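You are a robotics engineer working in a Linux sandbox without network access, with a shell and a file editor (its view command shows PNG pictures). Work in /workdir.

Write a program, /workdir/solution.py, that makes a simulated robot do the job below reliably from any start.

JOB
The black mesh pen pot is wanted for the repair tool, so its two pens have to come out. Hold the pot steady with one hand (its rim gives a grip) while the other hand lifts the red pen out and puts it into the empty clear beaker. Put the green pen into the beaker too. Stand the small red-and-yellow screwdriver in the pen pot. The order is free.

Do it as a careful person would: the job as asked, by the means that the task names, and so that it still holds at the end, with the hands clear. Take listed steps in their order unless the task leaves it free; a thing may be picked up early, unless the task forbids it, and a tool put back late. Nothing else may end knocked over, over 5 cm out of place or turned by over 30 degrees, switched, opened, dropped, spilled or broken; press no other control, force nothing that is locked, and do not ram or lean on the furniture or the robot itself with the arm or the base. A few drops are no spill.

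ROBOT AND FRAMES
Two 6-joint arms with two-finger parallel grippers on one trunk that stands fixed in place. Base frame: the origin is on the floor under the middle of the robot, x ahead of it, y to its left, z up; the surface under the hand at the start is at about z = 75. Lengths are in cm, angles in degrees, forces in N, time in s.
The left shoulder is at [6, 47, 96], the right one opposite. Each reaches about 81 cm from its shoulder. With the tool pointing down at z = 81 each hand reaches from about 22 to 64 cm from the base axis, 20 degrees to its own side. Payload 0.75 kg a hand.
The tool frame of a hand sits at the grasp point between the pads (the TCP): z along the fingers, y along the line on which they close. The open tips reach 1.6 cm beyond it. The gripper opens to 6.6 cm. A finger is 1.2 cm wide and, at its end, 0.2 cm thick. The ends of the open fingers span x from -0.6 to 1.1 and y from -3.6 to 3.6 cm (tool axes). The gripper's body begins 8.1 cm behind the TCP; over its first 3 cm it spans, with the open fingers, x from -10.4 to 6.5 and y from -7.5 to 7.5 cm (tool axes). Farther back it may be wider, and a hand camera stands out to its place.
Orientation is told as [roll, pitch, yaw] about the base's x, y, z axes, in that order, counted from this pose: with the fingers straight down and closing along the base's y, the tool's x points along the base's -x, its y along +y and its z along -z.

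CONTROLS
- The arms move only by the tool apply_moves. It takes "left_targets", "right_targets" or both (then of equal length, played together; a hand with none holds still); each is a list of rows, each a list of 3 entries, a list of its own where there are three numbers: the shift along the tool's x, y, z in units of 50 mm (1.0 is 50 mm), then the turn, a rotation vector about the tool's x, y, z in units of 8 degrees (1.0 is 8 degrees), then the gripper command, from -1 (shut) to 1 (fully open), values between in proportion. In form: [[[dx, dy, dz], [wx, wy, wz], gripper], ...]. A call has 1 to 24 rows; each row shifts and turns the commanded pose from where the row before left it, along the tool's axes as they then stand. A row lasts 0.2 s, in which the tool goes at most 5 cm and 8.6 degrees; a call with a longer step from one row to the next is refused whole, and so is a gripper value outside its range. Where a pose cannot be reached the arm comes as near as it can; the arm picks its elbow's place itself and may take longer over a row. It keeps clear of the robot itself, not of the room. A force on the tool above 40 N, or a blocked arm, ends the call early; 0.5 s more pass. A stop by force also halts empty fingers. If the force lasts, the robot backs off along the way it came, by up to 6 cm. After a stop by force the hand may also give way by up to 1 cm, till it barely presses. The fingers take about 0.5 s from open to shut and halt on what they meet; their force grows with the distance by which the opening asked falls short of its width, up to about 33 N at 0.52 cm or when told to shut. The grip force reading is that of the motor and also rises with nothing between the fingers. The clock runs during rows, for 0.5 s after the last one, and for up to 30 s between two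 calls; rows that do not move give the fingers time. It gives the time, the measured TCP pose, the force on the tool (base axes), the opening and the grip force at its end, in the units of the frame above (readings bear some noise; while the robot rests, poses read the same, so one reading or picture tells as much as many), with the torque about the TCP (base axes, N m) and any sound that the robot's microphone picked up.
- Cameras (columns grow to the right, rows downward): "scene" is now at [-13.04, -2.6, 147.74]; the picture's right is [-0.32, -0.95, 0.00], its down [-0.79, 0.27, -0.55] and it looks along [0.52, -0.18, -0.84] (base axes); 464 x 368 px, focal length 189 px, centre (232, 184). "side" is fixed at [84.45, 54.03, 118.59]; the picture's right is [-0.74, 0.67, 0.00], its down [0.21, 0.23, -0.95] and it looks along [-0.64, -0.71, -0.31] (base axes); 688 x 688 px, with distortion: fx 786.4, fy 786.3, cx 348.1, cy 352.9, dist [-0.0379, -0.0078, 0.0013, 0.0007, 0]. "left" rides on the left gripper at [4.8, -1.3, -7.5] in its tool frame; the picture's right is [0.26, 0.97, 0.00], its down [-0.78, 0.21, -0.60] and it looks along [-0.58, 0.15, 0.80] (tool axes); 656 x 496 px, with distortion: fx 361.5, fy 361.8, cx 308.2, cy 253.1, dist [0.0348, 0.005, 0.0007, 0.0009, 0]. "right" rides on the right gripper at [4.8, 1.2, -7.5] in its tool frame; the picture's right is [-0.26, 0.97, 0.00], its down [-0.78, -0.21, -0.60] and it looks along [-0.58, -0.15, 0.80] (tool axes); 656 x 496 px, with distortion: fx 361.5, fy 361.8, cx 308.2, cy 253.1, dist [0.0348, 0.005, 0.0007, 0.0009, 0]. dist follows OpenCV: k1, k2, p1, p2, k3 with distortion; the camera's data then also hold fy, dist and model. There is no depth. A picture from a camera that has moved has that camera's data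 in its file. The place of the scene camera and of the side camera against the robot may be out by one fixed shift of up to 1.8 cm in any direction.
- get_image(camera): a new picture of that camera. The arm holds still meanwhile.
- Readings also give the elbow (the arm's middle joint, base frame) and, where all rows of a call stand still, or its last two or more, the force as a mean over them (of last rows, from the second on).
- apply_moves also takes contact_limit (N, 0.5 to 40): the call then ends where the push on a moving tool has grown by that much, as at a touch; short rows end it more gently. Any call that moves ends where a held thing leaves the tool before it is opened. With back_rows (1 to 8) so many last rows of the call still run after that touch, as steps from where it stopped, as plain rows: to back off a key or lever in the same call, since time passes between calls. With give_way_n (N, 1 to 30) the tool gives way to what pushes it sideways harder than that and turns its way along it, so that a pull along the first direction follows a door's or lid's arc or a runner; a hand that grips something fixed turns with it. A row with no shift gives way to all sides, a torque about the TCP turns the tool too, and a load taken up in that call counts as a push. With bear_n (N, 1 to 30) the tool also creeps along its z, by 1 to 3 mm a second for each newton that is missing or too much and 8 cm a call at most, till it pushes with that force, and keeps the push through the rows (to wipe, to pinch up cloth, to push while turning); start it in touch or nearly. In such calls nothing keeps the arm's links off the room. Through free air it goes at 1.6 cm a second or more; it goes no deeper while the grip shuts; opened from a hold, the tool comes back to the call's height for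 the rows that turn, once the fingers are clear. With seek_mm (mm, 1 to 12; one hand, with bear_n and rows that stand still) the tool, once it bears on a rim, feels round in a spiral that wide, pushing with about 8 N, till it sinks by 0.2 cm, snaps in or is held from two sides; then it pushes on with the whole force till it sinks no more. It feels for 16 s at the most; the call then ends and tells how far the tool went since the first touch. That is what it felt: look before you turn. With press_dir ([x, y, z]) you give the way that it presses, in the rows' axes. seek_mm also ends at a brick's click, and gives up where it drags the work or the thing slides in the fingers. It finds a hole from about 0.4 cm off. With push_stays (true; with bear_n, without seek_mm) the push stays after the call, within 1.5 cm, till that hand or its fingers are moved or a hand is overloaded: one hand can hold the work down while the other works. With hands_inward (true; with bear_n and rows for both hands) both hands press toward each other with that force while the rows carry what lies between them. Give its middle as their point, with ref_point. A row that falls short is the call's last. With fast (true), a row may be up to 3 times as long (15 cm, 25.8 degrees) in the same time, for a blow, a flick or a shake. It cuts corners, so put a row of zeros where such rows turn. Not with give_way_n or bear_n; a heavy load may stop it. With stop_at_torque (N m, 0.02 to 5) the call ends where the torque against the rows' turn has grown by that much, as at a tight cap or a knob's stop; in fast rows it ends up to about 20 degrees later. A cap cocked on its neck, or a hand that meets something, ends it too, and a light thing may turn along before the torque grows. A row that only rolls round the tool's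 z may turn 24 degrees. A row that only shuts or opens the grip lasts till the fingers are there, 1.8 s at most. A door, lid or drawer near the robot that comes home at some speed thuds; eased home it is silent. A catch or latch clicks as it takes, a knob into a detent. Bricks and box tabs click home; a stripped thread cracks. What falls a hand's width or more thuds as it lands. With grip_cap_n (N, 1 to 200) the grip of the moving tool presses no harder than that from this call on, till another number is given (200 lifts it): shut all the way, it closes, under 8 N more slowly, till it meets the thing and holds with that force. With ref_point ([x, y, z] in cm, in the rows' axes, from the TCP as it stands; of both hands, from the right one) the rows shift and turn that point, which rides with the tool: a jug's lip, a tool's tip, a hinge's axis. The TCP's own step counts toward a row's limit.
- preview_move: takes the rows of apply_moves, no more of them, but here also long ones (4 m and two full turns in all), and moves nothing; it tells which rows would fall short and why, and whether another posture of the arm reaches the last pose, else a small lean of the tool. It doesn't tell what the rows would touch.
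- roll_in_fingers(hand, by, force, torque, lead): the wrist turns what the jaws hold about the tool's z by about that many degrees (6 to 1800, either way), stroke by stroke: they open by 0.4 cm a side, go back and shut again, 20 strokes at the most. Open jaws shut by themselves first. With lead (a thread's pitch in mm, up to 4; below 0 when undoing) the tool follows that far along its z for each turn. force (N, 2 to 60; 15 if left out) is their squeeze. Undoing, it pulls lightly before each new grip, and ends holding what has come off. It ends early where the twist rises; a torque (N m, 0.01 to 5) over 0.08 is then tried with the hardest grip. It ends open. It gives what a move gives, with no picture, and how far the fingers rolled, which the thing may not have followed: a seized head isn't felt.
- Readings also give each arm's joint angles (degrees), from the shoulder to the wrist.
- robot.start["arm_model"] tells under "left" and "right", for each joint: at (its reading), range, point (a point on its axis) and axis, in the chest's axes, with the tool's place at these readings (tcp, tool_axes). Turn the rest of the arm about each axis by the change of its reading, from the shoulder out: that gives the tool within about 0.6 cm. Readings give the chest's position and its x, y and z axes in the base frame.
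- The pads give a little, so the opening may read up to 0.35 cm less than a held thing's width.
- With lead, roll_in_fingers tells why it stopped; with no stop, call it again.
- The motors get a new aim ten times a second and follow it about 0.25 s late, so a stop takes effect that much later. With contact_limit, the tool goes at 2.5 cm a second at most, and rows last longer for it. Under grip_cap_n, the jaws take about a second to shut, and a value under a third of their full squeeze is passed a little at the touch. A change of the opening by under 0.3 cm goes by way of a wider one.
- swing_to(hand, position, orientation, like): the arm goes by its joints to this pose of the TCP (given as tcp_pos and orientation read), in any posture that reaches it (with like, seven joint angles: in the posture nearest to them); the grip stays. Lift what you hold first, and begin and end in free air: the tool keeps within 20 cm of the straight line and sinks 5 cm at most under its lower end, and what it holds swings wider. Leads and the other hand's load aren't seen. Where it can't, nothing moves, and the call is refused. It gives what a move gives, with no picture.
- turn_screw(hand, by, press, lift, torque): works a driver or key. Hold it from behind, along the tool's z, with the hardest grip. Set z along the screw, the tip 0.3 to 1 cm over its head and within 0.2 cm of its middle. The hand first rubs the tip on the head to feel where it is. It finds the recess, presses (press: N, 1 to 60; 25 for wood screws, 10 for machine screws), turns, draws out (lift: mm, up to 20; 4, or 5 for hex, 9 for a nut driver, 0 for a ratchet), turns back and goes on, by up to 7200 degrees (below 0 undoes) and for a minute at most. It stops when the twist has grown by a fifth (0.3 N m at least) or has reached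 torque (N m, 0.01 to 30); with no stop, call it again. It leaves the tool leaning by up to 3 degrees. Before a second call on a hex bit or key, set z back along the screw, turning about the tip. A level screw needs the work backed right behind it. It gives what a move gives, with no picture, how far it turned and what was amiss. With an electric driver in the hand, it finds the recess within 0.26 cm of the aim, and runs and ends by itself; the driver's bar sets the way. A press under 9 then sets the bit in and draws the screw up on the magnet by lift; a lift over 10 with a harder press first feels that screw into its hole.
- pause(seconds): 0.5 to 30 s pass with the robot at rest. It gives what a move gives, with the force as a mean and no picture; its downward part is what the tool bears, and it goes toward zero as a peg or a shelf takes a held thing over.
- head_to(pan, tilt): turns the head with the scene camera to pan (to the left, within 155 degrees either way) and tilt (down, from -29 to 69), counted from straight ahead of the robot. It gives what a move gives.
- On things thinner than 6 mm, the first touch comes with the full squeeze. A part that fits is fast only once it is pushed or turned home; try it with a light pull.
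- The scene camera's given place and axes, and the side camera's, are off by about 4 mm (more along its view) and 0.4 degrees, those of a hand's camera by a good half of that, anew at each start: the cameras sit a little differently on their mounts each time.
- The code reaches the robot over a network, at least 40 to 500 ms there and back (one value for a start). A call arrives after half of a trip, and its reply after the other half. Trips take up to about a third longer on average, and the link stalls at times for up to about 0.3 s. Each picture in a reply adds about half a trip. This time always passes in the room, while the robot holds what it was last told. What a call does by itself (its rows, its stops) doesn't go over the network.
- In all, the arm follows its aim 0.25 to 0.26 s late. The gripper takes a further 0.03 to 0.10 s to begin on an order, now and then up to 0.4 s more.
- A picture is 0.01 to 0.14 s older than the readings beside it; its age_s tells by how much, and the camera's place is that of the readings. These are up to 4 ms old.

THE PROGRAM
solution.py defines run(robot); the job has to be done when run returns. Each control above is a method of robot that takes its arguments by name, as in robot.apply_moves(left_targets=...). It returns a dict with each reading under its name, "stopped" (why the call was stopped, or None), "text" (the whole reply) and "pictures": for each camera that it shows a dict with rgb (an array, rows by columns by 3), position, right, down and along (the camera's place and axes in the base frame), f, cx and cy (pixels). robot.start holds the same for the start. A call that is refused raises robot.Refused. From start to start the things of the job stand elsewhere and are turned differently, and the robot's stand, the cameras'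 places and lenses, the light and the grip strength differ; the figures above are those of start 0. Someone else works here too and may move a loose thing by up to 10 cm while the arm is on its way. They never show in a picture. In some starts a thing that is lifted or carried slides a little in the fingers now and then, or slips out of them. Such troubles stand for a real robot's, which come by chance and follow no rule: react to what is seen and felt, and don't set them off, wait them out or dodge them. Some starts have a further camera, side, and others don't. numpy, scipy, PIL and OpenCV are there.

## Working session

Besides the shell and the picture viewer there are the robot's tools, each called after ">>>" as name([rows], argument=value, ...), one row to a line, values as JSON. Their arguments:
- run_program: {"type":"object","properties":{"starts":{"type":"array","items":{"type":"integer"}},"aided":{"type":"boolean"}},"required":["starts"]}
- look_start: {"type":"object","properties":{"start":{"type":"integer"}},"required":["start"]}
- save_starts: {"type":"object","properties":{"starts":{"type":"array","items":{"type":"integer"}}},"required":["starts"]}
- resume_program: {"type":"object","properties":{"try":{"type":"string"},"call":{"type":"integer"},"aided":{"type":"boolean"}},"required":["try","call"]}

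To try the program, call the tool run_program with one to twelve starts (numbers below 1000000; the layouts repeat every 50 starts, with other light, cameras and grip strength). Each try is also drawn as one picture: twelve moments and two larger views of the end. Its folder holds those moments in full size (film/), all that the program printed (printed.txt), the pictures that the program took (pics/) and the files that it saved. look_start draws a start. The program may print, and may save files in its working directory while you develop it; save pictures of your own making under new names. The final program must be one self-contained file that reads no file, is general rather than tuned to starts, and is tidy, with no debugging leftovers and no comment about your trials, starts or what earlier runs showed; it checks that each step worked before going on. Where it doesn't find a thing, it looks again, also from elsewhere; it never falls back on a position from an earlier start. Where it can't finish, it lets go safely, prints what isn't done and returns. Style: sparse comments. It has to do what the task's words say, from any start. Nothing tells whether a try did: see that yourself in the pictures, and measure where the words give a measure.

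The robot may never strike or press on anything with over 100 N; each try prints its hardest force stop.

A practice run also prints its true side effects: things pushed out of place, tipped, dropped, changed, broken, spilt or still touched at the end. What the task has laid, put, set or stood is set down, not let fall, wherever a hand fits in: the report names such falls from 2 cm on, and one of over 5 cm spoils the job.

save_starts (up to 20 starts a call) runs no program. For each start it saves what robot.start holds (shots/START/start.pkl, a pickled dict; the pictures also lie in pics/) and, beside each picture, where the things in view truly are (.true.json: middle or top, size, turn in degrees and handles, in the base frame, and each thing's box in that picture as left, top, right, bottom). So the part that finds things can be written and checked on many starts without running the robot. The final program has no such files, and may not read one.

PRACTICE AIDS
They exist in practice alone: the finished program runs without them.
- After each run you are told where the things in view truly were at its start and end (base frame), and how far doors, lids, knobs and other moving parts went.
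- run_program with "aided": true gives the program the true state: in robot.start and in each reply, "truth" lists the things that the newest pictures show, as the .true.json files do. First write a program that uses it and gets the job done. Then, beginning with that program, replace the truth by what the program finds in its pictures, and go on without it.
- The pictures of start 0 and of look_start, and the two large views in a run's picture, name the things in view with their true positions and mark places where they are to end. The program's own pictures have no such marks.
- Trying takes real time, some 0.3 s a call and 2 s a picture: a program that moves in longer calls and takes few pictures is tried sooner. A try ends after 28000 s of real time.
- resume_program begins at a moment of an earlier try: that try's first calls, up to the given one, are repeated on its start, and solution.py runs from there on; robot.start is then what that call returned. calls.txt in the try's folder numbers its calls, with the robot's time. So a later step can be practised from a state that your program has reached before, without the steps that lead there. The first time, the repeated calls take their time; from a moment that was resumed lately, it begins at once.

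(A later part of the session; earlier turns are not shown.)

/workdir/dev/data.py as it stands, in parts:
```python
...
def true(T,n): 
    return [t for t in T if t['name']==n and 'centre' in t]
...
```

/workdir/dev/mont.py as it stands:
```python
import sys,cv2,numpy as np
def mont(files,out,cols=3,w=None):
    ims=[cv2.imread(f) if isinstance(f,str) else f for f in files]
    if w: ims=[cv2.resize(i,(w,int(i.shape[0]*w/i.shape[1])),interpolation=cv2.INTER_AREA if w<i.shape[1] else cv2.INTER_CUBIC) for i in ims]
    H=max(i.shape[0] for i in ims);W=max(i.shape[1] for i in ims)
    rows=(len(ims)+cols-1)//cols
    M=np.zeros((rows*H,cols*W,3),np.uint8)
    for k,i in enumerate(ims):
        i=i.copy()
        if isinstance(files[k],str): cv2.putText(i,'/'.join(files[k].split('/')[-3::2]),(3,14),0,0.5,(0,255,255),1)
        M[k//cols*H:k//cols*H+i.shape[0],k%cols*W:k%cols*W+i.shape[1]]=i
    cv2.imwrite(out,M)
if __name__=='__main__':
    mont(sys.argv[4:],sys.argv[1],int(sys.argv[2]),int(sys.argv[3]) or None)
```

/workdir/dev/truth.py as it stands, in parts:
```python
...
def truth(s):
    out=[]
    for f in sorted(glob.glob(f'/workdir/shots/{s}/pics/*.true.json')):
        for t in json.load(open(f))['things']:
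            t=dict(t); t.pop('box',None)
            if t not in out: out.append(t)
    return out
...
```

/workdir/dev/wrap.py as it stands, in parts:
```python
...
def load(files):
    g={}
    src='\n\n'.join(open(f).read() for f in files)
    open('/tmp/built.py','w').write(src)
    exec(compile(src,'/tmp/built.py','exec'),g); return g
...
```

```bash
cd /workdir; sed -n '1,130p' runs/010_start1/trace.txt | cut -c1-150
```

```text
0 find_vessel  pen pot
3     pen pot wide q [0.74] [28.75  0.05 74.96] d [-0.25 -9.95 -0.04] tilt [ 0.6 -0.1  0.3]
5     pen pot  q [0.87] [29.31  2.01 75.89] d [0.56 1.95 0.91] tilt [ 1.6 -1.6  0.1]
5 find_vessel  beaker
7     beaker wide q [0.91] [31.74 25.01 74.84] d [ 2.74 15.01 -0.16] tilt [ 1.1 -0.2  0. ]
9     beaker  q [0.85] [32.22 24.88 74.8 ] d [ 0.48 -0.13 -0.12] tilt [0.6 0.3 0.1]
9 find_rod  red pen
9 look_into left pen pot  
11     pen pot  q [0.95] [29.64  2.05 75.9 ] d [0.32 0.05 0.46] tilt [ 2.  -1.3  0.6]
11     red pen q 0.63 [29.27 -1.02 76.44] [0.17 0.52 0.83]
11     green pen q 0.69 [27.27 -0.55 76.46] [0.2  0.52 0.83]
11 hold_pot
14     pen pot  q [0.86] [29.3   2.64 75.62] d [-0.34  0.59  0.17] tilt [-2.  -0.5 -0.5]
14 close_in right cost 3.0   
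16     pen pot  q [0.85] [29.31  2.59 75.47] d [ 0.01 -0.05  0.16] tilt [-1.2  0.   0.4]
17       glide right [27.95 -1.43 89.41] err [ 0.23 -0.1  -0.26] F [4.4, 4.7, 4.7] gap 2.81
18     pen pot  q [0.87] [29.29  2.59 75.43] d [-0.02 -0.    0.19] tilt [-1.3  0.2  1. ]
19       glide right [27.93 -1.43 89.37] err [-0.09 -0.04 -0.35] F [14.9, 15.8, -4.2] gap 2.81
20       glide right [27.31 -0.8  87.03] err [0.13 0.05 0.48] F [4.4, 3.9, 5.0] gap 2.81
21       glide right [27.31 -0.8  87.03] err [-0.   -0.07  0.08] F [-11.7, -14.0, 2.1] gap 2.81
22       glide right [27.31 -0.8  87.03] err [-0.02  0.08 -0.1 ] F [4.6, 3.1, 5.0] gap 2.81
23       glide right [26.82 -0.3  85.16] err [0.02 0.01 0.17] F [-0.9, -3.5, 4.7] gap 2.81
24       glide right [26.82 -0.3  85.16] err [0.03 0.03 0.12] F [1.2, 0.8, 5.5] gap 2.81
25       grip right 0 gap 0.6 13.6
25 take  
25 look_into left pen pot 
27     pen pot  q [0.7] [28.44  2.8  74.96] d [-0.84  0.21 -0.26] tilt [ 1.8 -3.   0.9]
27     red pen q 0.61 [28.9  -0.59 75.35] [0.11 0.53 0.84]
27     green pen q 0.59 [29.9   1.13 75.49] [-0.22  0.42  0.88]
27 pick left green pen cost 1.0
27 close_in left cost 1.0   
30     pen pot  q [0.75] [28.73  2.85 74.78] d [ 0.28  0.05 -0.2 ] tilt [ 1.3 -0.8  0.1]
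30     green pen q 0.56 [31.19  3.84 75.24] [-0.51 -0.05  0.86]
30 PRINT Setback: the green pen is not as it was.
30 take  
30 look_into left pen pot 
32     pen pot  q [0.66] [28.93  3.   74.95] d [0.2  0.15 0.06] tilt [ 2.1 -2.6  0. ]
32     red pen q 0.21 [29.51 -0.8  75.48] [-0.27  0.5   0.82]
32     green pen q 0.7 [27.55  0.08 75.26] [0.06 0.53 0.84]
35     pen pot  q [0.59] [28.68  2.32 75.04] d [-0.25 -0.68  0.07] tilt [ 2.7 -1.7 -1.3]
35     red pen q 0.66 [26.34  3.34 75.6 ] [ 0.48 -0.21  0.85]
35 pick left green pen cost 1.2
35 close_in left cost 1.2   
37     pen pot  q [0.84] [28.98  2.55 75.51] d [0.3  0.22 0.48] tilt [ 2.1 -1.3 -0.4]
37     green pen q 0.77 [26.85 -0.02 75.94] [0.21 0.5  0.84]
38       glide left [29.5   8.61 92.21] err [-0.24 -0.16  0.06] F [-1.6, -0.4, -9.3] gap 1.61
39     pen pot  q [0.96] [29.04  2.52 75.66] d [ 0.06 -0.02  0.41] tilt [ 2.4 -1.1  0. ]
39     green pen q 0.75 [26.89 -0.04 76.06] [0.21 0.5  0.84]
40       glide left [29.52  8.59 92.34] err [ 0.2  -0.18  0.23] F [6.2, -8.9, -4.0] gap 1.61
41       glide left [29.54  7.61 89.5 ] err [-0.01  0.25  0.02] F [1.3, -0.1, 6.0] gap 1.61
42       glide left [29.54  7.61 89.5 ] err [-0.02  0.    0.03] F [-7.8, 11.4, 1.7] gap 1.61
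43       glide left [29.56  6.96 87.61] err [ 0.14 -0.15  0.12] F [-5.2, 8.4, 2.9] gap 1.61
44       glide left [29.56  6.96 87.61] err [-0.2   0.1  -0.23] F [8.8, -13.2, -2.6] gap 1.61
45       grip left 0 gap 0.64 33.3
46       glide left [30.74 10.01 99.41] err [-0.06 -0.01 -0.3 ] F [0.8, -2.0, -9.4] gap 0.64
46 stand left
47     green pen q 0.09 [27.53  2.6  87.99] [0.24 0.49 0.84]
49     beaker  q [0.77] [32.4  25.03 74.73] d [ 0.18  0.15 -0.17] tilt [ 1.1 -0.4  0.4]
49     green pen q 0.0 [28.22 25.78 88.22] [ 0.36 -0.13  0.92]
49 close_in left cost 0.5    
51     green pen q 0.02 [36.55 26.22 87.17] [ 0.08 -0.3   0.95]
51     beaker  q [0.78] [32.31 24.84 74.81] d [-0.09 -0.18 -0.06] tilt [ 1.2 -0.6  0.2]
52       glide left [ 37.66  22.7  100.28] err [-0.13 -0.19 -0.1 ] F [-9.4, 7.1, -2.4] gap 0.64
53   [call 53 apply_moves stopped in row 7 (left hand): the force on the tool passed its limit at 46 N (the readings are from after the stop); the com
53 PRINT Setback: the left arm stopped: stopped in row 7 (left hand): the force on the tool passed its limit at 46 N (the readings are from after the 
54       glide left [ 37.66  22.7  100.28] err [ 0.07 -0.04 -0.23] F [-11.5, 11.0, -5.2] gap 0.67
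54 stand left
55     green pen q 0.02 [36.73 25.75 86.22] [ 0.06 -0.26  0.96]
57     beaker  q [0.79] [32.6  24.82 74.9 ] d [ 0.28 -0.02 -0.  ] tilt [0.9 0.4 0.1]
57     green pen q 0.01 [29.42 28.1  89.03] [ 0.4  -0.08  0.91]
57 close_in left cost 0.6    
59     green pen q 0.0 [36.77 27.02 85.8 ] [ 0.05 -0.08  1.  ]
59     beaker  q [0.52] [32.52 24.67 74.99] d [-0.08 -0.15  0.04] tilt [ 1.2 -0.1 -0.2]
60       glide left [ 38.03  26.2  100.43] err [-0.12 -0.28  0.06] F [9.9, -6.5, -0.9] gap 0.67
61       glide left [35.32 25.8  90.86] err [-0.06  0.16  0.21] F [-0.1, 1.3, 5.7] gap 0.67
62       glide left [35.32 25.8  90.86] err [ 0.02 -0.03 -0.05] F [-10.8, 7.5, 0.0] gap 0.67
63       glide left [34.77 25.72 88.94] err [ 0.14 -0.08  0.18] F [3.1, -0.2, 10.4] gap 0.67
64       grip left 1.9 gap 1.86 0.0
65       glide left [34.71 25.96 93.9 ] err [ 0.08  0.14 -0.22] F [1.4, -1.0, -10.6] gap 1.86
65 look_into left beaker 
67     beaker  q [0.86] [32.34 25.27 74.82] d [-0.18  0.6  -0.17] tilt [ 0.5  0.6 -0.2]
67     green pen q 0.0 [34.48 26.53 75.26] [ 0.03 -0.03  1.  ]
69     beaker  q [0.81] [33.27 25.37 75.32] d [0.93 0.1  0.41] tilt [ 3.1  1.  -1.7]
69     green pen q 0.0 [34.42 22.94 75.77] [0.13 0.35 0.93]
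71     beaker  q [0.49] [33.32 25.21 75.23] d [ 0.05 -0.16  0.07] tilt [ 4.1  0.4 -1.6]
71     beaker wide q [0.38] [43.09  2.31 75.11] d [  9.82 -23.06   0.11] tilt [ 2.   0.2 -0.1]
73     beaker  q [0.67] [32.76 25.3  75.22] d [-0.52 -0.07  0.06] tilt [ 2.3 -0.2 -1.1]
73     green pen q 0.0 [32.96 22.77 75.67] [0.23 0.34 0.91]
73 take  
73 look_into left pen pot 
75     pen pot  q [0.7] [28.93  2.28 75.52] d [-0.11 -0.24  0.19] tilt [ 1.7 -1.7 -1.1]
75     red pen q 0.03 [25.88  1.27 75.98] [0.23 0.38 0.9 ]
77     pen pot  q [0.93] [28.55  2.59 75.42] d [-0.39  0.31  0.16] tilt [ 2.4 -2.4 -0.1]
77     red pen q 0.04 [29.33  0.92 75.91] [-0.29  0.37  0.88]
79     pen pot  q [0.7] [28.33  3.08 74.84] d [-0.22  0.49 -0.37] tilt [ 1.7 -3.2 -1.2]
79     red pen q 0.06 [30.    0.25 75.4 ] [0.1  0.42 0.9 ]
79 PRINT Setback: the red pen is not where it was.
79 release_pot
80       grip right 2.8 gap 2.81 0.0
81       glide right [27.93 -1.43 89.37] err [ 0.1  -0.13  0.08] F [-1.2, -0.5, -9.7] gap 2.81
81 find_rod  red pen
81 look_into right pen pot  
83     pen pot  q [0.88] [28.99  2.79 75.45] d [ 0.66 -0.29  0.53] tilt [-1.3 -0.5  1.3]
83     red pen q 0.02 [27.82  3.9  75.89] [0.16 0.2  0.97]
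83     green pen q 0.73 [27.17  0.2  75.93] [0.12 0.51 0.85]
85     pen pot  q [0.61] [29.23  2.81 75.11] d [ 0.25  0.03 -0.12] tilt [-0.3 -0.9  1.2]
85     red pen q 0.07 [26.87  3.09 75.53] [0.29 0.27 0.92]
85 look_into left beaker  
87     beaker  q [0.69] [32.22 26.07 74.54] d [-0.54  0.77 -0.58] tilt [ 1.7 -1.4 -2.4]
87     red pen q 0.97 [30.39 24.69 75.  ] [0.42 0.2  0.88]
87 hold_pot
92     pen pot  q [0.89] [29.26  2.71 75.43] d [ 0.03 -0.1   0.38] tilt [-0.9 -0.7  0.4]
92 close_in right cost 3.3   
94     pen pot  q [0.9] [29.02  2.68 75.46] d [-0.24 -0.03  0.24] tilt [-1.2 -0.2  0.8]
95       glide right [27.9  -1.46 89.29] err [-0.18  0.09 -0.49] F [14.7, 15.8, -3.9] gap 2.81
96       glide right [27.2  -0.8  86.98] err [0.22 0.06 0.59] F [2.7, 1.5, 5.4] gap 2.81
97       glide right [27.2  -0.8  86.98] err [-0.14  0.03 -0.17] F [1.1, -0.7, 3.5] gap 2.81
98       glide right [27.2  -0.8  86.98] err [-0.05 -0.02 -0.02] F [-5.0, -3.6, -6.8] gap 2.81
99       glide right [26.64 -0.27 85.13] err [0.16 0.11 0.22] F [1.9, 1.1, 5.8] gap 2.81
100       glide right [26.64 -0.27 85.13] err [ 0.03 -0.06 -0.04] F [2.7, 1.3, 5.2] gap 2.81
101       grip right 0 gap 0.71 12.4
101 take  
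101 look_into left pen pot 
103     pen pot  q [0.66] [28.37  2.4  74.95] d [-0.65 -0.29 -0.27] tilt [ 1.9 -2.3  0.2]
103     green pen q 0.64 [31.08  1.11 75.39] [-0.38  0.35  0.86]
103 pick left green pen cost 1.2
103 close_in left cost 1.2   
105     pen pot  q [0.69] [28.41  2.65 74.8 ] d [ 0.04  0.25 -0.18] tilt [ 1.1 -1.8 -0.3]
105     green pen q 0.7 [31.5   2.7  75.27] [-0.44  0.21  0.87]
106       glide left [23.81  6.94 91.76] err [-0.19 -0.01 -0.07] F [-0.5, -1.4, -8.7] gap 1.61
```

```bash
cd /workdir/runs/010_start1/ovl; python /workdir/dev/mont.py /tmp/m.png 3 656 011.jpg 027.jpg 030.jpg 032.jpg 039.jpg 047.jpg
```

```text
(no output)
```

View /tmp/m.png

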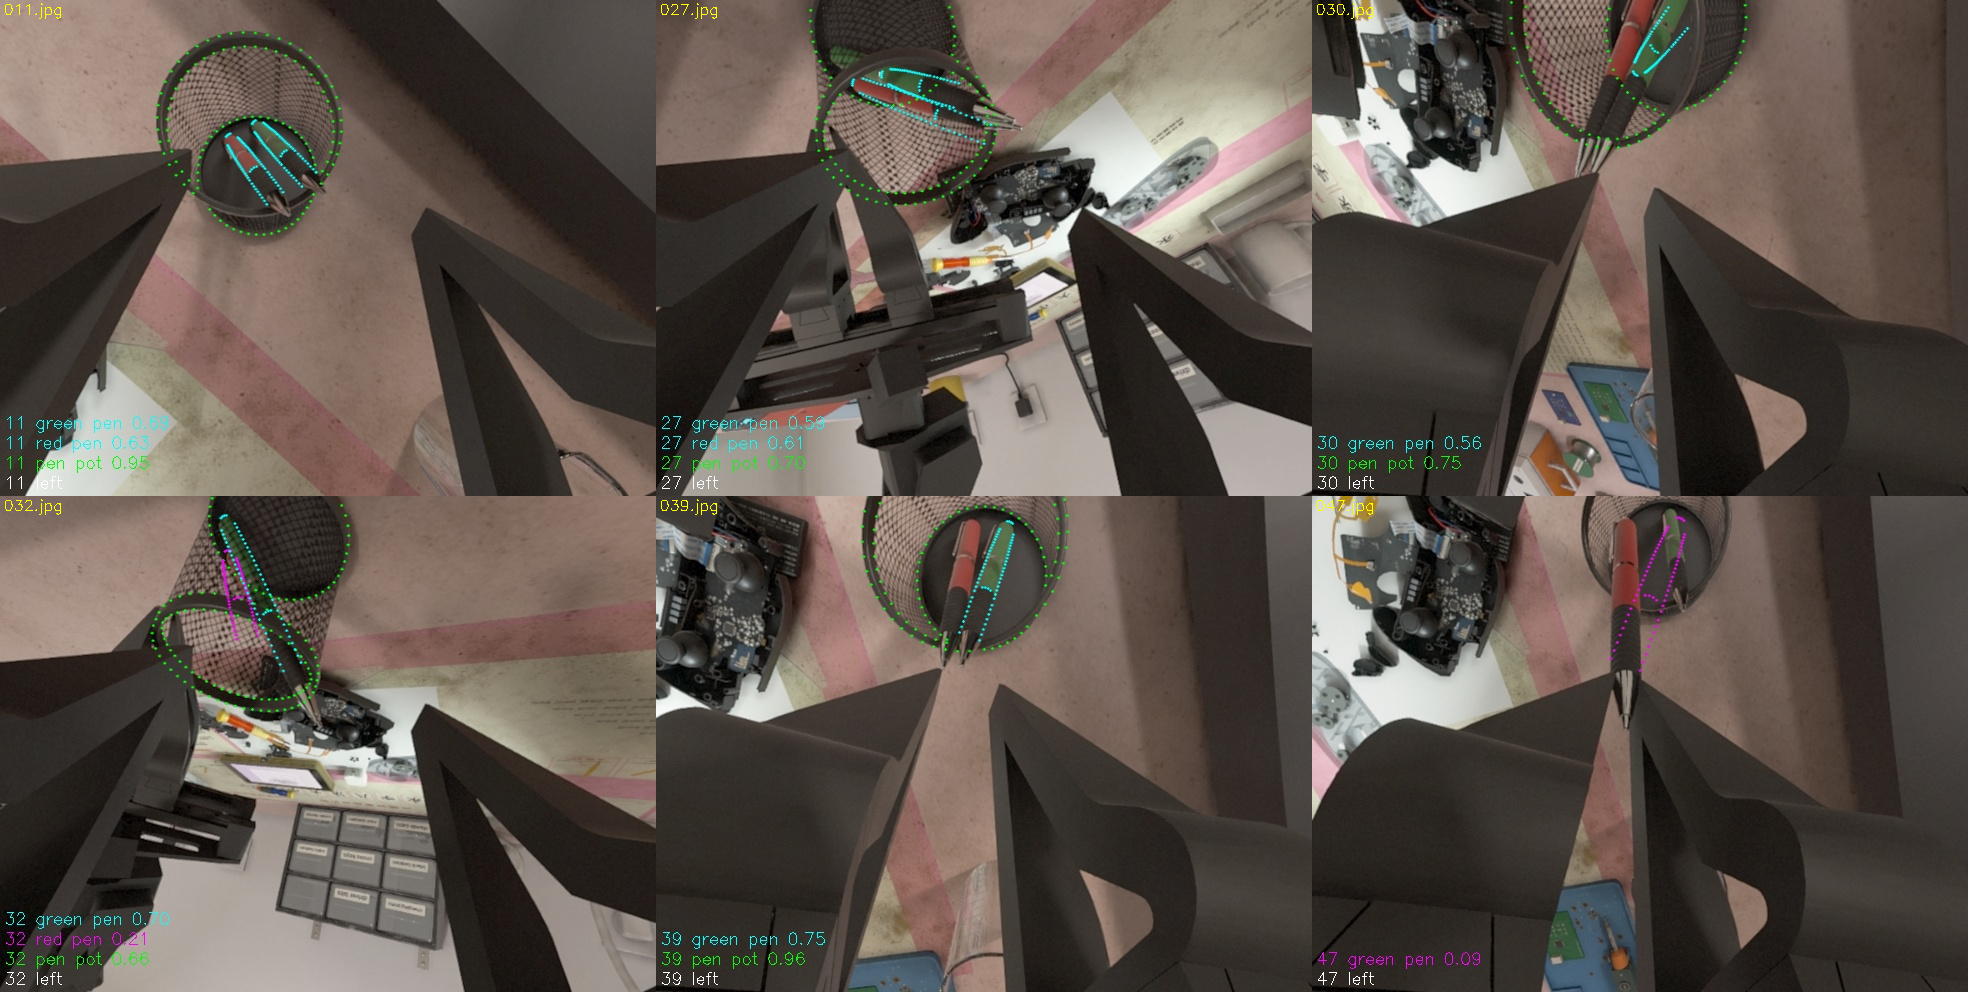

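```bash
cd /workdir; for s in 1 0 2; do echo == $s; sed -n '/pick right screwdriver/,$p' runs/010_start$s/trace.txt | cut -c1-130 | head -32; done; echo == 3;  sed -n '/pick right screwdriver/,$p' runs/010_start3/trace.txt | cut -c1-130 | head -30
```

```text
== 1
171 pick right screwdriver cost 0.8
171 close_in right cost 0.8   
174     screwdriver q 0.93 [58.14 -9.45 75.56] [-0.89 -0.45  0.  ]
175       glide right [ 49.04 -14.02  81.56] err [-0.26  0.3  -0.12] F [1.6, 2.1, 3.2] gap 2.37
176     screwdriver q 0.93 [58.17 -9.47 75.55] [-0.89 -0.45  0.  ]
177       glide right [ 49.07 -14.05  81.54] err [-0.09 -0.24 -0.22] F [-9.0, -4.3, 4.4] gap 2.37
178       glide right [ 49.52 -13.82  78.58] err [0.03 0.01 0.11] F [-13.9, -10.7, 5.4] gap 2.37
179       glide right [ 49.52 -13.82  78.58] err [ 0.06 -0.08 -0.03] F [-13.8, -12.2, 4.0] gap 2.37
180       glide right [ 49.52 -13.82  78.58] err [-0.13  0.05 -0.17] F [13.2, 11.2, -4.7] gap 2.37
181       glide right [ 49.82 -13.67  76.61] err [0.2  0.14 0.56] F [-14.2, -10.0, 7.8] gap 2.37
182       glide right [ 49.82 -13.67  76.61] err [0.22 0.17 0.52] F [-9.1, -9.0, 11.2] gap 2.35
183       grip right 0 gap 1.1 33.6
184       glide right [ 49.95 -13.35  84.09] err [-0.37 -0.45 -1.8 ] F [-0.5, 0.1, -9.2] gap 1.1
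184 stand right
185     screwdriver q 0.79 [ 58.16 -10.36  81.15] [-0.93 -0.37 -0.01]
187     pen pot  q [0.83] [28.24  2.12 75.53] d [-0.    0.2   0.31] tilt [-1.8 -0.7  0.8]
187     screwdriver q 0.82 [ 33.86 -10.37  91.13] [-0.58  0.44  0.69]
187 close_in right cost 3.5    
189     screwdriver q 0.92 [28.18  4.93 88.53] [-0.06  0.43  0.9 ]
189     pen pot  q [0.98] [27.78  2.09 75.62] d [-0.45 -0.03  0.36] tilt [-1.  -1.1  1.1]
190       glide right [27.58  7.85 97.  ] err [ 0.06  0.   -0.17] F [10.0, 15.4, -0.6] gap 1.1
191     screwdriver q 0.9 [27.51  5.01 87.98] [-0.02  0.42  0.91]
191     pen pot  q [0.97] [27.61  2.08 75.55] d [-0.18 -0.01  0.24] tilt [-0.9 -0.6  1. ]
192       glide right [27.39  7.84 96.88] err [ 0.04 -0.12 -0.47] F [10.8, 16.7, -2.3] gap 1.1
193       glide right [27.98  3.06 86.88] err [-0.32  0.14  0.55] F [-1.5, -2.6, 4.8] gap 1.1
194       glide right [27.98  3.06 86.88] err [-0.1   0.06 -0.03] F [-10.3, -12.7, 3.3] gap 1.1
195       glide right [27.98  3.06 86.88] err [ 0.06 -0.06 -0.13] F [8.4, 13.0, -5.3] gap 1.1
196       glide right [28.08  2.2  85.08] err [0.03 0.1  0.31] F [1.5, 2.9, 5.0] gap 1.1
197       grip right 2.64 gap 2.6 0.0
198       glide right [28.35 -0.14 89.64] err [-0.08 -0.11 -0.51] F [8.0, 13.4, -8.1] gap 2.6
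198 look_into right pen pot 
200     pen pot  q [0.86] [28.54  1.73 75.36] d [ 0.93 -0.35  0.08] tilt [-0.1 -0.8  1.8]
== 0
178 pick right screwdriver cost 1.0
178 close_in right cost 1.0   
181     screwdriver q 0.82 [57.91 -8.87 75.64] [-0.88 -0.47  0.  ]
182       glide right [ 48.91 -13.71  81.62] err [0.05 0.08 0.23] F [-13.1, -10.8, 1.8] gap 2.41
183     screwdriver q 0.9 [57.88 -8.78 75.68] [-0.88 -0.48 -0.  ]
184       glide right [ 48.92 -13.7   81.62] err [-0.01  0.02  0.04] F [-11.5, -11.4, 1.9] gap 2.41
185       glide right [ 49.3  -13.51  78.65] err [-0.25  0.31 -0.08] F [-12.0, -9.1, 4.5] gap 2.41
186       glide right [ 49.3  -13.51  78.65] err [ 0.09 -0.07 -0.04] F [-13.0, -11.0, 3.2] gap 2.41
187       glide right [ 49.3  -13.51  78.65] err [-0.1  -0.05 -0.32] F [13.4, 9.8, -5.1] gap 2.41
188       glide right [ 49.55 -13.37  76.67] err [0.16 0.02 0.46] F [-12.6, -10.2, 6.4] gap 2.41
189       glide right [ 49.55 -13.37  76.67] err [0.27 0.25 0.43] F [-13.5, -11.5, 8.2] gap 2.37
190       grip right 0 gap 1.11 33.0
191       glide right [ 49.76 -13.02  84.08] err [-0.45 -0.39 -1.32] F [-0.5, 1.1, -8.5] gap 1.11
191 stand right
192     screwdriver q 0.81 [57.54 -9.21 81.66] [-0.89 -0.46 -0.03]
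194     pen pot  q [0.63] [23.11 -1.04 74.7 ] d [0.24 0.28 0.19] tilt [1.  0.5 0.9]
194     screwdriver q 0.93 [ 34.37 -11.77  88.77] [-0.49  0.49  0.72]
194 close_in right cost 3.7    
196     screwdriver q 0.91 [22.26  1.66 87.77] [-0.15  0.35  0.92]
196     pen pot  q [0.71] [22.83 -1.36 74.83] d [-0.29 -0.32 -0.02] tilt [1.1 0.2 1.3]
197       glide right [21.    3.78 96.38] err [-0.02 -0.12 -0.54] F [9.9, 13.5, -4.8] gap 1.11
198       glide right [22.82 -0.03 86.42] err [-0.13  0.38  0.55] F [0.2, 2.2, 4.6] gap 1.11
199       glide right [22.82 -0.03 86.42] err [-0.07 -0.07 -0.1 ] F [-0.1, 1.6, 5.1] gap 1.11
200       glide right [22.82 -0.03 86.42] err [-0.05 -0.03 -0.08] F [-1.9, -0.4, 5.1] gap 1.11
201       glide right [23.16 -0.74 84.58] err [0.05 0.04 0.07] F [-1.1, 0.8, 4.3] gap 1.11
202       grip right 2.64 gap 2.63 0.0
203       glide right [24.25 -3.27 88.81] err [-0.   -0.07 -0.28] F [8.1, 10.6, -8.6] gap 2.63
203 look_into right pen pot 
205     pen pot  q [0.62] [23.03 -1.31 74.26] d [ 0.2   0.04 -0.66] tilt [ 2.6 -0.6  1.3]
205     screwdriver q 0.78 [25.64 -3.48 74.67] [-0.36  0.38  0.85]
205 release_pot
205 put_back left
== 2
327 pick right screwdriver cost 0.8
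327 close_in right cost 0.8   
329     screwdriver q 0.92 [ 62.87 -13.44  75.62] [-0.84 -0.54 -0.  ]
330       glide right [ 54.07 -19.08  81.58] err [-0.01 -0.01 -0.43] F [18.5, 9.8, -6.2] gap 2.36
331     screwdriver q 0.83 [ 62.81 -13.2   76.05] [-0.84 -0.54 -0.02]
332       glide right [ 54.01 -18.84  81.8 ] err [-0.04 -0.1  -0.04] F [17.1, 9.2, -5.6] gap 2.36
333     screwdriver q 0.9 [ 62.89 -13.14  76.03] [-0.84 -0.55 -0.02]
334       glide right [ 54.12 -18.82  81.77] err [-0.03 -0.01  0.1 ] F [-12.4, -8.3, 1.1] gap 2.36
335       glide right [ 54.55 -18.55  78.81] err [0.07 0.13 0.4 ] F [-14.5, -9.0, 5.2] gap 2.36
336       glide right [ 54.55 -18.55  78.81] err [0.01 0.   0.03] F [-15.7, -9.8, 4.2] gap 2.36
337       glide right [ 54.84 -18.38  76.84] err [0.15 0.15 0.44] F [-12.1, -7.3, 8.2] gap 2.36
338       glide right [ 54.84 -18.38  76.84] err [0.16 0.18 0.43] F [-13.1, -8.6, 7.9] gap 2.36
339       grip right 0 gap 1.14 33.1
340       glide right [ 55.08 -18.25  84.24] err [-0.45 -0.14 -1.39] F [-1.0, -1.5, -9.3] gap 1.14
340 stand right
341     screwdriver q 0.87 [ 62.35 -13.21  81.37] [-0.83 -0.56  0.01]
343     pen pot  q [0.67] [26.24 -7.37 74.42] d [ 0.13  0.09 -0.16] tilt [-0.7  4.5  0.7]
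343     screwdriver q 0.79 [ 38.65 -11.03  88.69] [-0.6   0.13  0.79]
343 close_in right cost 7.3    
345     screwdriver q 0.8 [23.87 -7.28 87.58] [-0.18  0.26  0.95]
345     pen pot  q [0.38] [26.38 -7.25 74.69] d [ 0.15  0.12 -0.02] tilt [-1.1  3.7  0.3]
346       glide right [23.35 -5.44 96.22] err [ 0.03 -0.14 -0.07] F [14.6, 13.7, -0.9] gap 1.1
347       glide right [25.39 -8.05 86.31] err [-0.18  0.42  0.32] F [2.7, 3.3, 3.8] gap 1.1
348       glide right [25.39 -8.05 86.31] err [ 0.   -0.11 -0.21] F [3.4, 4.6, 3.6] gap 1.1
349       glide right [25.39 -8.05 86.31] err [-0.02 -0.01 -0.04] F [-2.2, -0.6, -8.6] gap 1.1
350       glide right [25.78 -8.55 84.42] err [ 0.08 -0.    0.04] F [3.1, 3.2, 4.4] gap 1.1
351       grip right 2.64 gap 2.6 0.0
352       glide right [28.14 -9.79 88.7 ] err [ 0.06 -0.07 -0.17] F [-3.0, -1.0, -8.1] gap 2.6
352 look_into right pen pot 
354     pen pot  q [0.68] [26.29 -7.76 74.46] d [ 0.05 -0.39 -0.25] tilt [ 0.4  6.2 -0.6]
354     red pen q 0.65 [28.34 -9.25 74.87] [-0.32  0.39  0.86]
354     green pen q 0.82 [27.66 -9.97 74.83] [-0.32  0.4   0.86]
== 3
204 pick right screwdriver cost 0.8
204 close_in right cost 0.8   
206     screwdriver q 0.86 [57.66 -8.83 75.06] [-0.83 -0.55  0.02]
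207       glide right [ 49.08 -14.51  81.2 ] err [-0.36  0.09 -0.57] F [15.6, 12.1, -5.7] gap 2.39
208       glide right [ 49.44 -14.27  78.23] err [0.11 0.1  0.58] F [-10.1, -7.4, 4.4] gap 2.39
209       glide right [ 49.44 -14.27  78.23] err [0.02 0.1  0.08] F [-9.5, -6.1, 3.4] gap 2.39
210       glide right [ 49.44 -14.27  78.23] err [ 0.09 -0.29 -0.3 ] F [-1.7, -1.3, 4.0] gap 2.39
211       glide right [ 49.68 -14.12  76.25] err [0.2  0.2  0.68] F [-9.1, -7.6, 9.5] gap 2.39
212       glide right [ 49.68 -14.12  76.25] err [0.22 0.23 0.64] F [-10.3, -7.3, 11.8] gap 2.39
212 PRINT Setback: something is in the way of the right hand.
213       glide right [ 49.08 -14.51  81.2 ] err [-0.66 -0.3  -1.78] F [11.1, 10.3, -6.8] gap 2.39
213 take  
213 pick right screwdriver cost 0.6
213 close_in right cost 0.6   
215     screwdriver q 0.87 [57.62 -8.76 75.03] [-0.83 -0.55  0.02]
216       glide right [ 48.97 -14.46  81.17] err [-0.08  0.17  0.03] F [14.9, 11.7, -5.5] gap 2.39
217       glide right [ 49.36 -14.2   78.21] err [0.03 0.34 0.67] F [-12.3, -8.6, 4.4] gap 2.39
218       glide right [ 49.36 -14.2   78.21] err [-0.03 -0.07 -0.11] F [3.5, 3.7, 5.4] gap 2.39
219       glide right [ 49.36 -14.2   78.21] err [-0.11 -0.03 -0.13] F [-12.4, -8.8, 1.8] gap 2.39
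220       glide right [ 49.62 -14.03  76.23] err [0.53 0.23 0.67] F [-14.5, -10.4, 7.9] gap 2.39
221       glide right [ 49.62 -14.03  76.23] err [0.5  0.21 0.65] F [7.2, 3.2, 10.4] gap 2.39
221 PRINT Setback: something is in the way of the right hand.
222       glide right [ 48.97 -14.46  81.17] err [-0.81 -0.7  -1.71] F [13.4, 9.5, -8.2] gap 2.39
222 take  
222 pick right screwdriver cost 0.7
222 close_in right cost 0.7   
224     screwdriver q 0.89 [57.27 -8.93 75.05] [-0.82 -0.57  0.01]
225       glide right [ 48.75 -14.77  81.17] err [-0.18  0.28  0.03] F [13.9, 11.9, -4.5] gap 2.39
226     screwdriver q 0.84 [57.25 -8.88 75.08] [-0.83 -0.56  0.02]
227       glide right [ 48.72 -14.7   81.24] err [ 0.09 -0.   -0.  ] F [15.0, 11.5, -5.7] gap 2.39
```

```bash
cd /workdir/runs; python /workdir/dev/mont.py /tmp/m.png 3 656 010_start1/ovl/171.jpg 010_start1/ovl/176.jpg 010_start1/ovl/185.jpg 010_start2/ovl/327.jpg 010_start2/ovl/333.jpg 010_start2/ovl/341.jpg; ls ../shots/1/pics; python - <<'EOF'
import json,glob
seen={}
for f in glob.glob('/workdir/shots/*/pics/*.true.json'):
    d=json.load(open(f))
    items=d if isinstance(d,list) else d.get('things',d)
    sd=[t for t in items if t.get('name')=='red screwdriver']
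    if not sd: continue
    o=sd[0].get('middle')
    for t in items:
        m=t.get('middle') or t.get('top')
        if m is None: continue
        r=(round(m[0]-o[0]),round(m[1]-o[1]))
        if r[0]**2+r[1]**2<15**2: seen.setdefault((t['name'],r),(round(m[0]-o[0],1),round(m[1]-o[1],1),m[2],t.get('size'),t.get('turn')))
for k,v in sorted(seen.items()): print(k,v)
EOF
```

```text
000_left.json
000_left.png
000_left.true.json
000_right.json
000_right.png
000_right.true.json
000_scene.json
000_scene.png
000_scene.true.json
000_side.json
000_side.png
000_side.true.jsonTraceback (most recent call last):
  File "<stdin>", line 12, in <module>
TypeError: 'NoneType' object is not subscriptable
```

View /tmp/m.png

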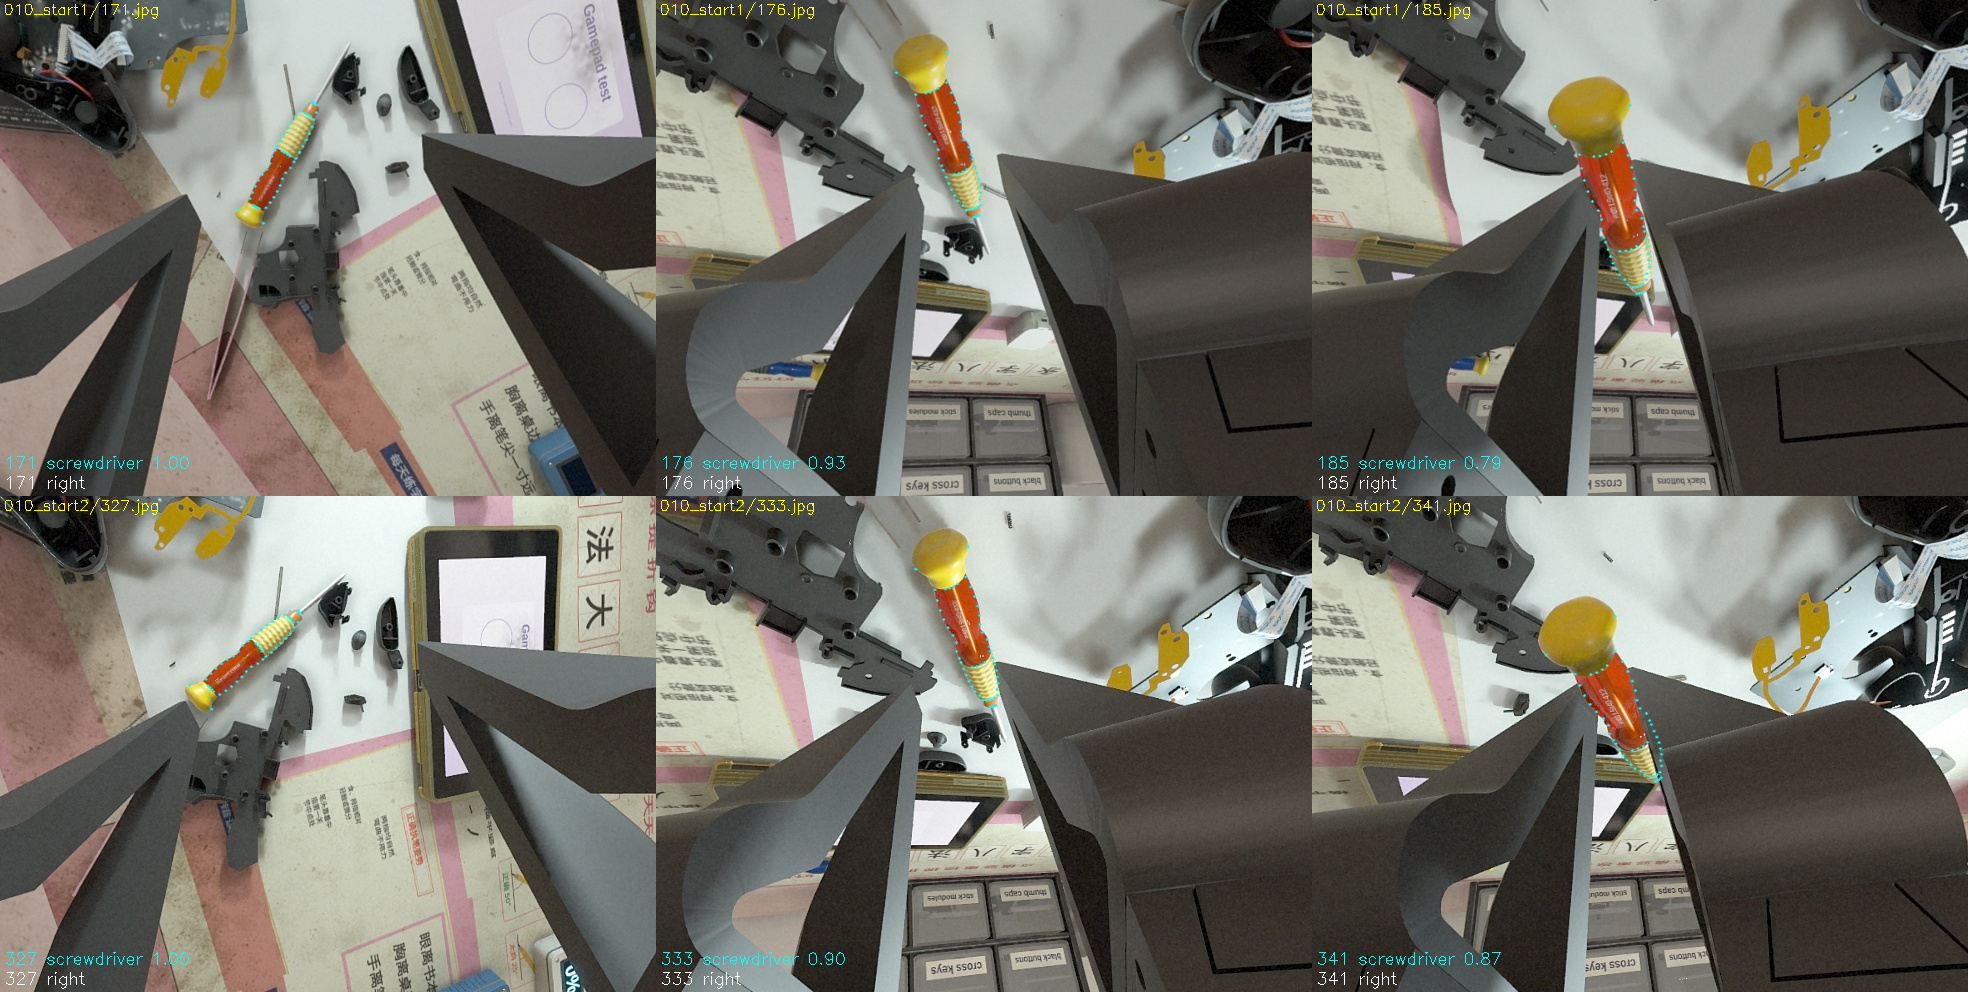

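```bash
cd /workdir; head -c 700 shots/1/pics/000_scene.true.json; cat dev/truth.py | head -30
```

```text
{"time_s": 0.0, "things": [{"name": "pen pot", "centre": [29.0, 2.4, 79.9], "size": [8.0, 8.0, 9.8], "yaw": 70.0, "tilt": 0, "foot_top_z": [75.0, 84.8], "box": [244, 213, 265, 241]}, {"name": "pen", "centre": [30.1, 2.8, 81.4], "size": [14.2, 1.2, 1.0], "yaw": 71.0, "tilt": 57, "foot_top_z": [75.2, 87.7], "box": [246, 211, 260, 234]}, {"name": "beaker", "top": [33.0, 25.7, 75.4], "size": [4.7, 4.7], "yaw": 29.0}, {"name": "pen", "centre": [28.3, 3.4, 81.4], "size": [14.2, 1.2, 1.0], "yaw": 67.0, "tilt": 57, "foot_top_z": [75.2, 87.7], "box": [245, 214, 258, 238]}, {"name": "red screwdriver", "centre": [53.1, -12.2, 75.7], "size": [10.7, 1.3, 1.4], "yaw": -151.0, "tilt": 1, "foot_top_z": [74.import json,glob,pickle,os
def truth(s):
    out=[]
    for f in sorted(glob.glob(f'/workdir/shots/{s}/pics/*.true.json')):
        for t in json.load(open(f))['things']:
            t=dict(t); t.pop('box',None)
            if t not in out: out.append(t)
    return out
def start(s): return pickle.load(open(f'/workdir/shots/{s}/start.pkl','rb'))
if __name__=='__main__':
    names={}
    for s in sorted(int(x) for x in os.listdir('/workdir/shots')):
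        d=start(s)
        print(s,'L',d['left_tcp_pos'],d['left_orientation'],'R',d['right_tcp_pos'],'chest',d['chest position'],'head',d['head pan, tilt'],{c:(p['rgb'].shape[:2],p['f']) for c,p in d['pictures'].items()})
        for t in truth(s):
            names[t['name']]=names.get(t['name'],0)+1
            if t['name'] in('pen','pen pot','lab beaker','red screwdriver') and 'centre' in t:
                print('    ',t['name'],t['centre'],t['size'],t['yaw'],t['tilt'],t['foot_top_z'])
    print(names)
```

```bash
cd /workdir; python - <<'EOF'
import sys; sys.path.insert(0,'dev')
from truth import *
import numpy as np
seen={}
for s in range(40):
    T=truth(s)
    sd=[t for t in T if t['name']=='red screwdriver']
    if not sd: continue
    o=np.array(sd[0]['centre']); a=np.radians(sd[0]['yaw']); R=np.array([[np.cos(a),np.sin(a)],[-np.sin(a),np.cos(a)]])
    for t in T:
        m=t.get('centre')
        if m is None: continue
        r=R@(np.array(m)-o)[:2]
        if r@r<14**2: seen.setdefault((t['name'],tuple(np.round(r/2))),(s,r.round(1),m[2],t.get('size'),t.get('yaw'),t.get('tilt'),t.get('foot_top_z')))
for k,v in sorted(seen.items()): print(k[0],v)
EOF
grep -n "side effects" runs/009_start1/printed.txt; sed -n '/pick right screwdriver/,$p' runs/010_start3/trace.txt | cut -c1-130 | sed -n '45,75p'
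```

```text
flex contact pad (0, array([ 0.8, -5.7]), 78.3, None, None, None, None)
flex tail (2, array([-4.1, -9. ]), 78.4, None, None, None, None)
inner frame (4, array([6.8, 4.4]), 75.7, [12.5, 6.4, 1.4], -123.0, 0, [75.0, 76.5])
key board (2, array([-1.7, -8.3]), 77.2, [5.7, 8.3, 0.3], -90.0, 0, [77.0, 77.3])
opened gamepad (0, array([  0.5, -12.4]), 76.6, [14.7, 12.1, 3.1], -90.0, 0, [74.9, 78.2])
pair of tweezers (0, array([12.4,  1.9]), 75.5, [11.4, 0.3, 1.0], -134.0, 0, [75.0, 76.0])
red screwdriver (0, array([0., 0.]), 75.7, [10.7, 1.3, 1.4], -151.0, 1, [74.9, 76.4])
ribbon cable (0, array([  2.9, -10.6]), 77.7, None, None, None, None)
ribbon loop (0, array([ 1.9, -8.9]), 78.1, None, None, None, None)
swivel cap (4, array([6., 0.]), 75.8, None, None, None, None)
tweezer leg (0, array([13.3,  2.8]), 75.5, None, None, None, None)
worn battery pack (0, array([  6.1, -12.3]), 75.3, [5.3, 3.5, 0.7], -34.0, 0, [75.0, 75.7])
239       glide right [ 49.07 -14.62  78.24] err [-0.11 -0.16 -0.09] F [2.9, 3.2, 1.3] gap 2.39
240       glide right [ 49.33 -14.44  76.27] err [0.24 0.21 0.66] F [-11.9, -9.4, 10.1] gap 2.39
241       glide right [ 49.33 -14.44  76.27] err [0.27 0.26 0.62] F [6.4, 5.1, 15.1] gap 2.39
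241 PRINT Setback: something is in the way of the right hand.
242       glide right [ 48.68 -14.89  81.2 ] err [-0.61 -0.51 -1.67] F [12.1, 8.7, -7.3] gap 2.39
242 take  
242 pick right screwdriver cost 0.6
242 close_in right cost 0.6   
244     screwdriver q 0.85 [57.06 -9.02 75.09] [-0.82 -0.57  0.02]
245       glide right [ 48.54 -14.95  81.27] err [-0.23  0.14 -0.15] F [12.7, 10.6, -5.0] gap 2.39
246       glide right [ 48.93 -14.68  78.31] err [0.36 0.22 0.36] F [-12.6, -7.9, 4.5] gap 2.39
247       glide right [ 48.93 -14.68  78.31] err [ 0.1  -0.18 -0.09] F [11.4, 8.4, -4.2] gap 2.39
248       glide right [ 48.93 -14.68  78.31] err [-0.09  0.07 -0.07] F [11.3, 8.5, -5.3] gap 2.39
249       glide right [ 49.19 -14.5   76.34] err [0.19 0.08 0.58] F [-11.6, -9.1, 6.7] gap 2.39
250       glide right [ 49.19 -14.5   76.34] err [0.28 0.13 0.57] F [0.1, -0.2, 11.5] gap 2.39
251       grip right 0 gap 1.08 30.4
252   [call 252 apply_moves stopped in row 9 (right hand): the held thing left the tool; the commanded pose is now the measured on
252 PRINT Setback: the right arm stopped: stopped in row 9 (right hand): the held thing left the tool; the commanded pose is now t
252 stand right
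252 PRINT Setback: the screwdriver is not in the fingers.
252 find_rod  screwdriver
252 look_into right pen pot  
254     pen pot  q [0.9] [ 25.28 -11.29  74.99] d [-0.52 -1.11  0.04] tilt [-0.9  1.7  0.5]
254     screwdriver q 0.0 [28.74 -9.89 75.45] [-0.13 -0.03  0.99]
256     pen pot  q [0.76] [ 24.87 -11.11  74.83] d [-0.41  0.17 -0.17] tilt [ 1.   1.2 -0.2]
256     screwdriver q 0.03 [24.2  -8.1  75.26] [ 0.35 -0.32  0.88]
256 look_into left beaker  
258     beaker  q [0.73] [33.49 25.82 74.85] d [-0.09 -0.31 -0.07] tilt [-1.   1.7 -0.7]
258     screwdriver q 0.42 [35.34 27.87 75.26] [-0.28 -0.37  0.89]
260     beaker  q [0.67] [33.77 25.2  75.09] d [ 0.28 -0.62  0.17] tilt [-1.2 -2.2 -1. ]
260     screwdriver q 0.61 [32.79 28.04 75.47] [ 0.31 -0.22  0.92]
```

```bash
cd /workdir; python - <<'EOF'
import cv2,glob
import numpy as np
a=cv2.imread('runs/010_start1/ovl/171.jpg')[20:300,170:450]
b=cv2.imread('runs/010_start2/ovl/327.jpg')[40:320,130:410]
f=sorted(glob.glob('runs/010_start3/ovl/*.jpg')); print([x[-7:-4] for x in f if int(x[-7:-4])>195])
cv2.imwrite('/tmp/m.png',cv2.resize(np.hstack([a,b]),None,fx=3,fy=3,interpolation=cv2.INTER_CUBIC))
EOF
```

```text
['197', '202', '204', '206', '215', '224', '226', '235', '244', '254', '256', '258', '260', '262', '264', '267', '269', '271', '273', '275', '277', '280', '282', '286', '288', '290', '292', '294', '296', '299', '301', '303', '305', '307', '309', '311', '313', '315', '318', '320', '322', '331']
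```

View /tmp/m.png

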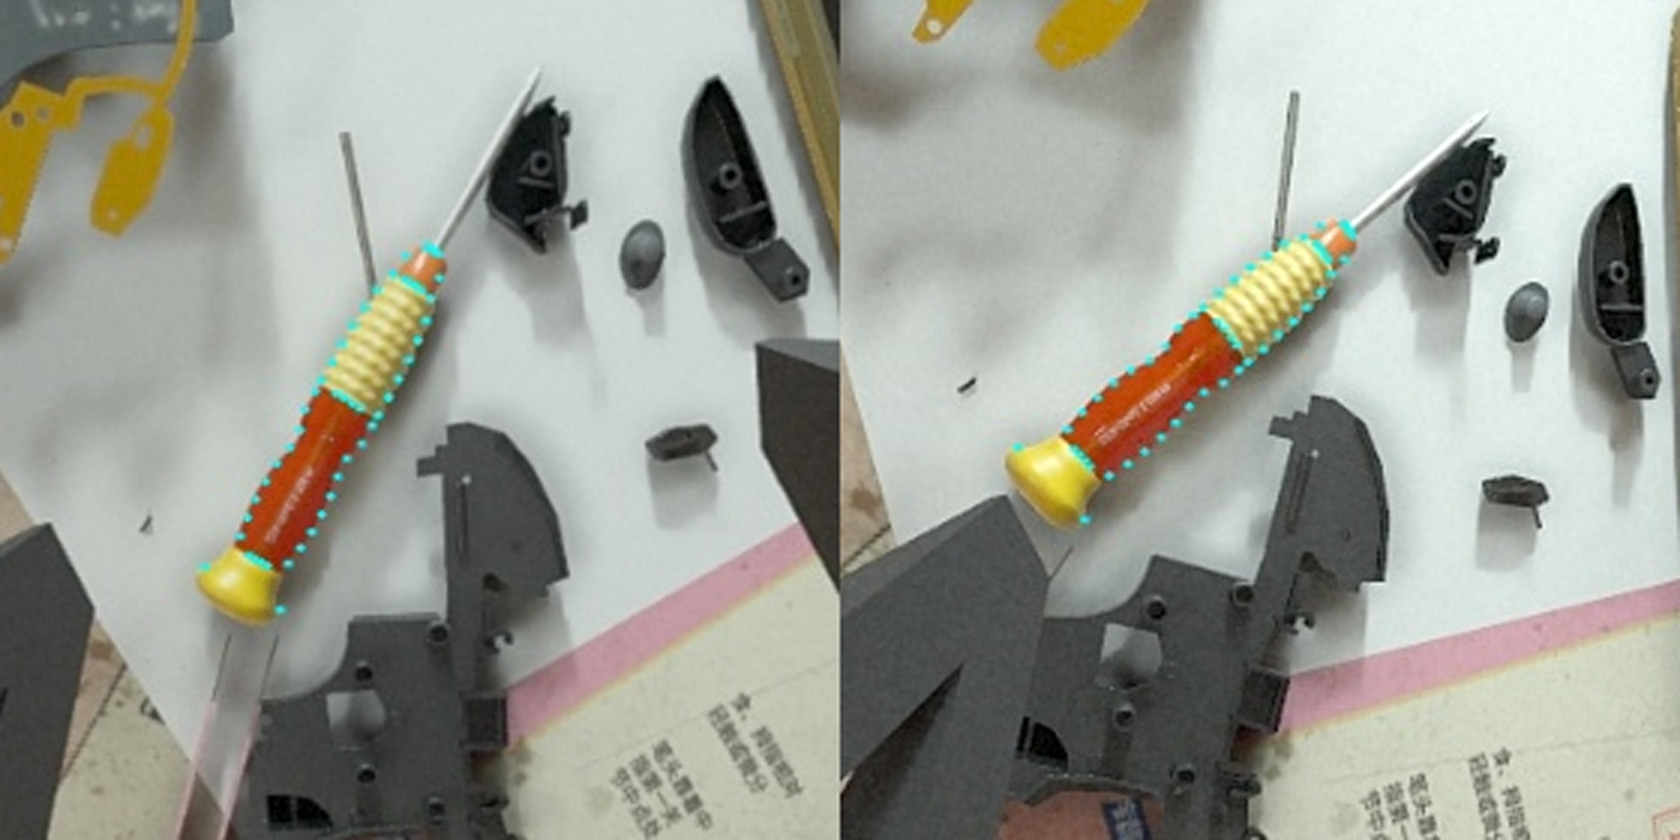

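```bash
cd /workdir/runs/010_start3/ovl; python /workdir/dev/mont.py /tmp/m.png 3 656 204.jpg 206.jpg 215.jpg 224.jpg 244.jpg 320.jpg
```

```text
(no output)
```

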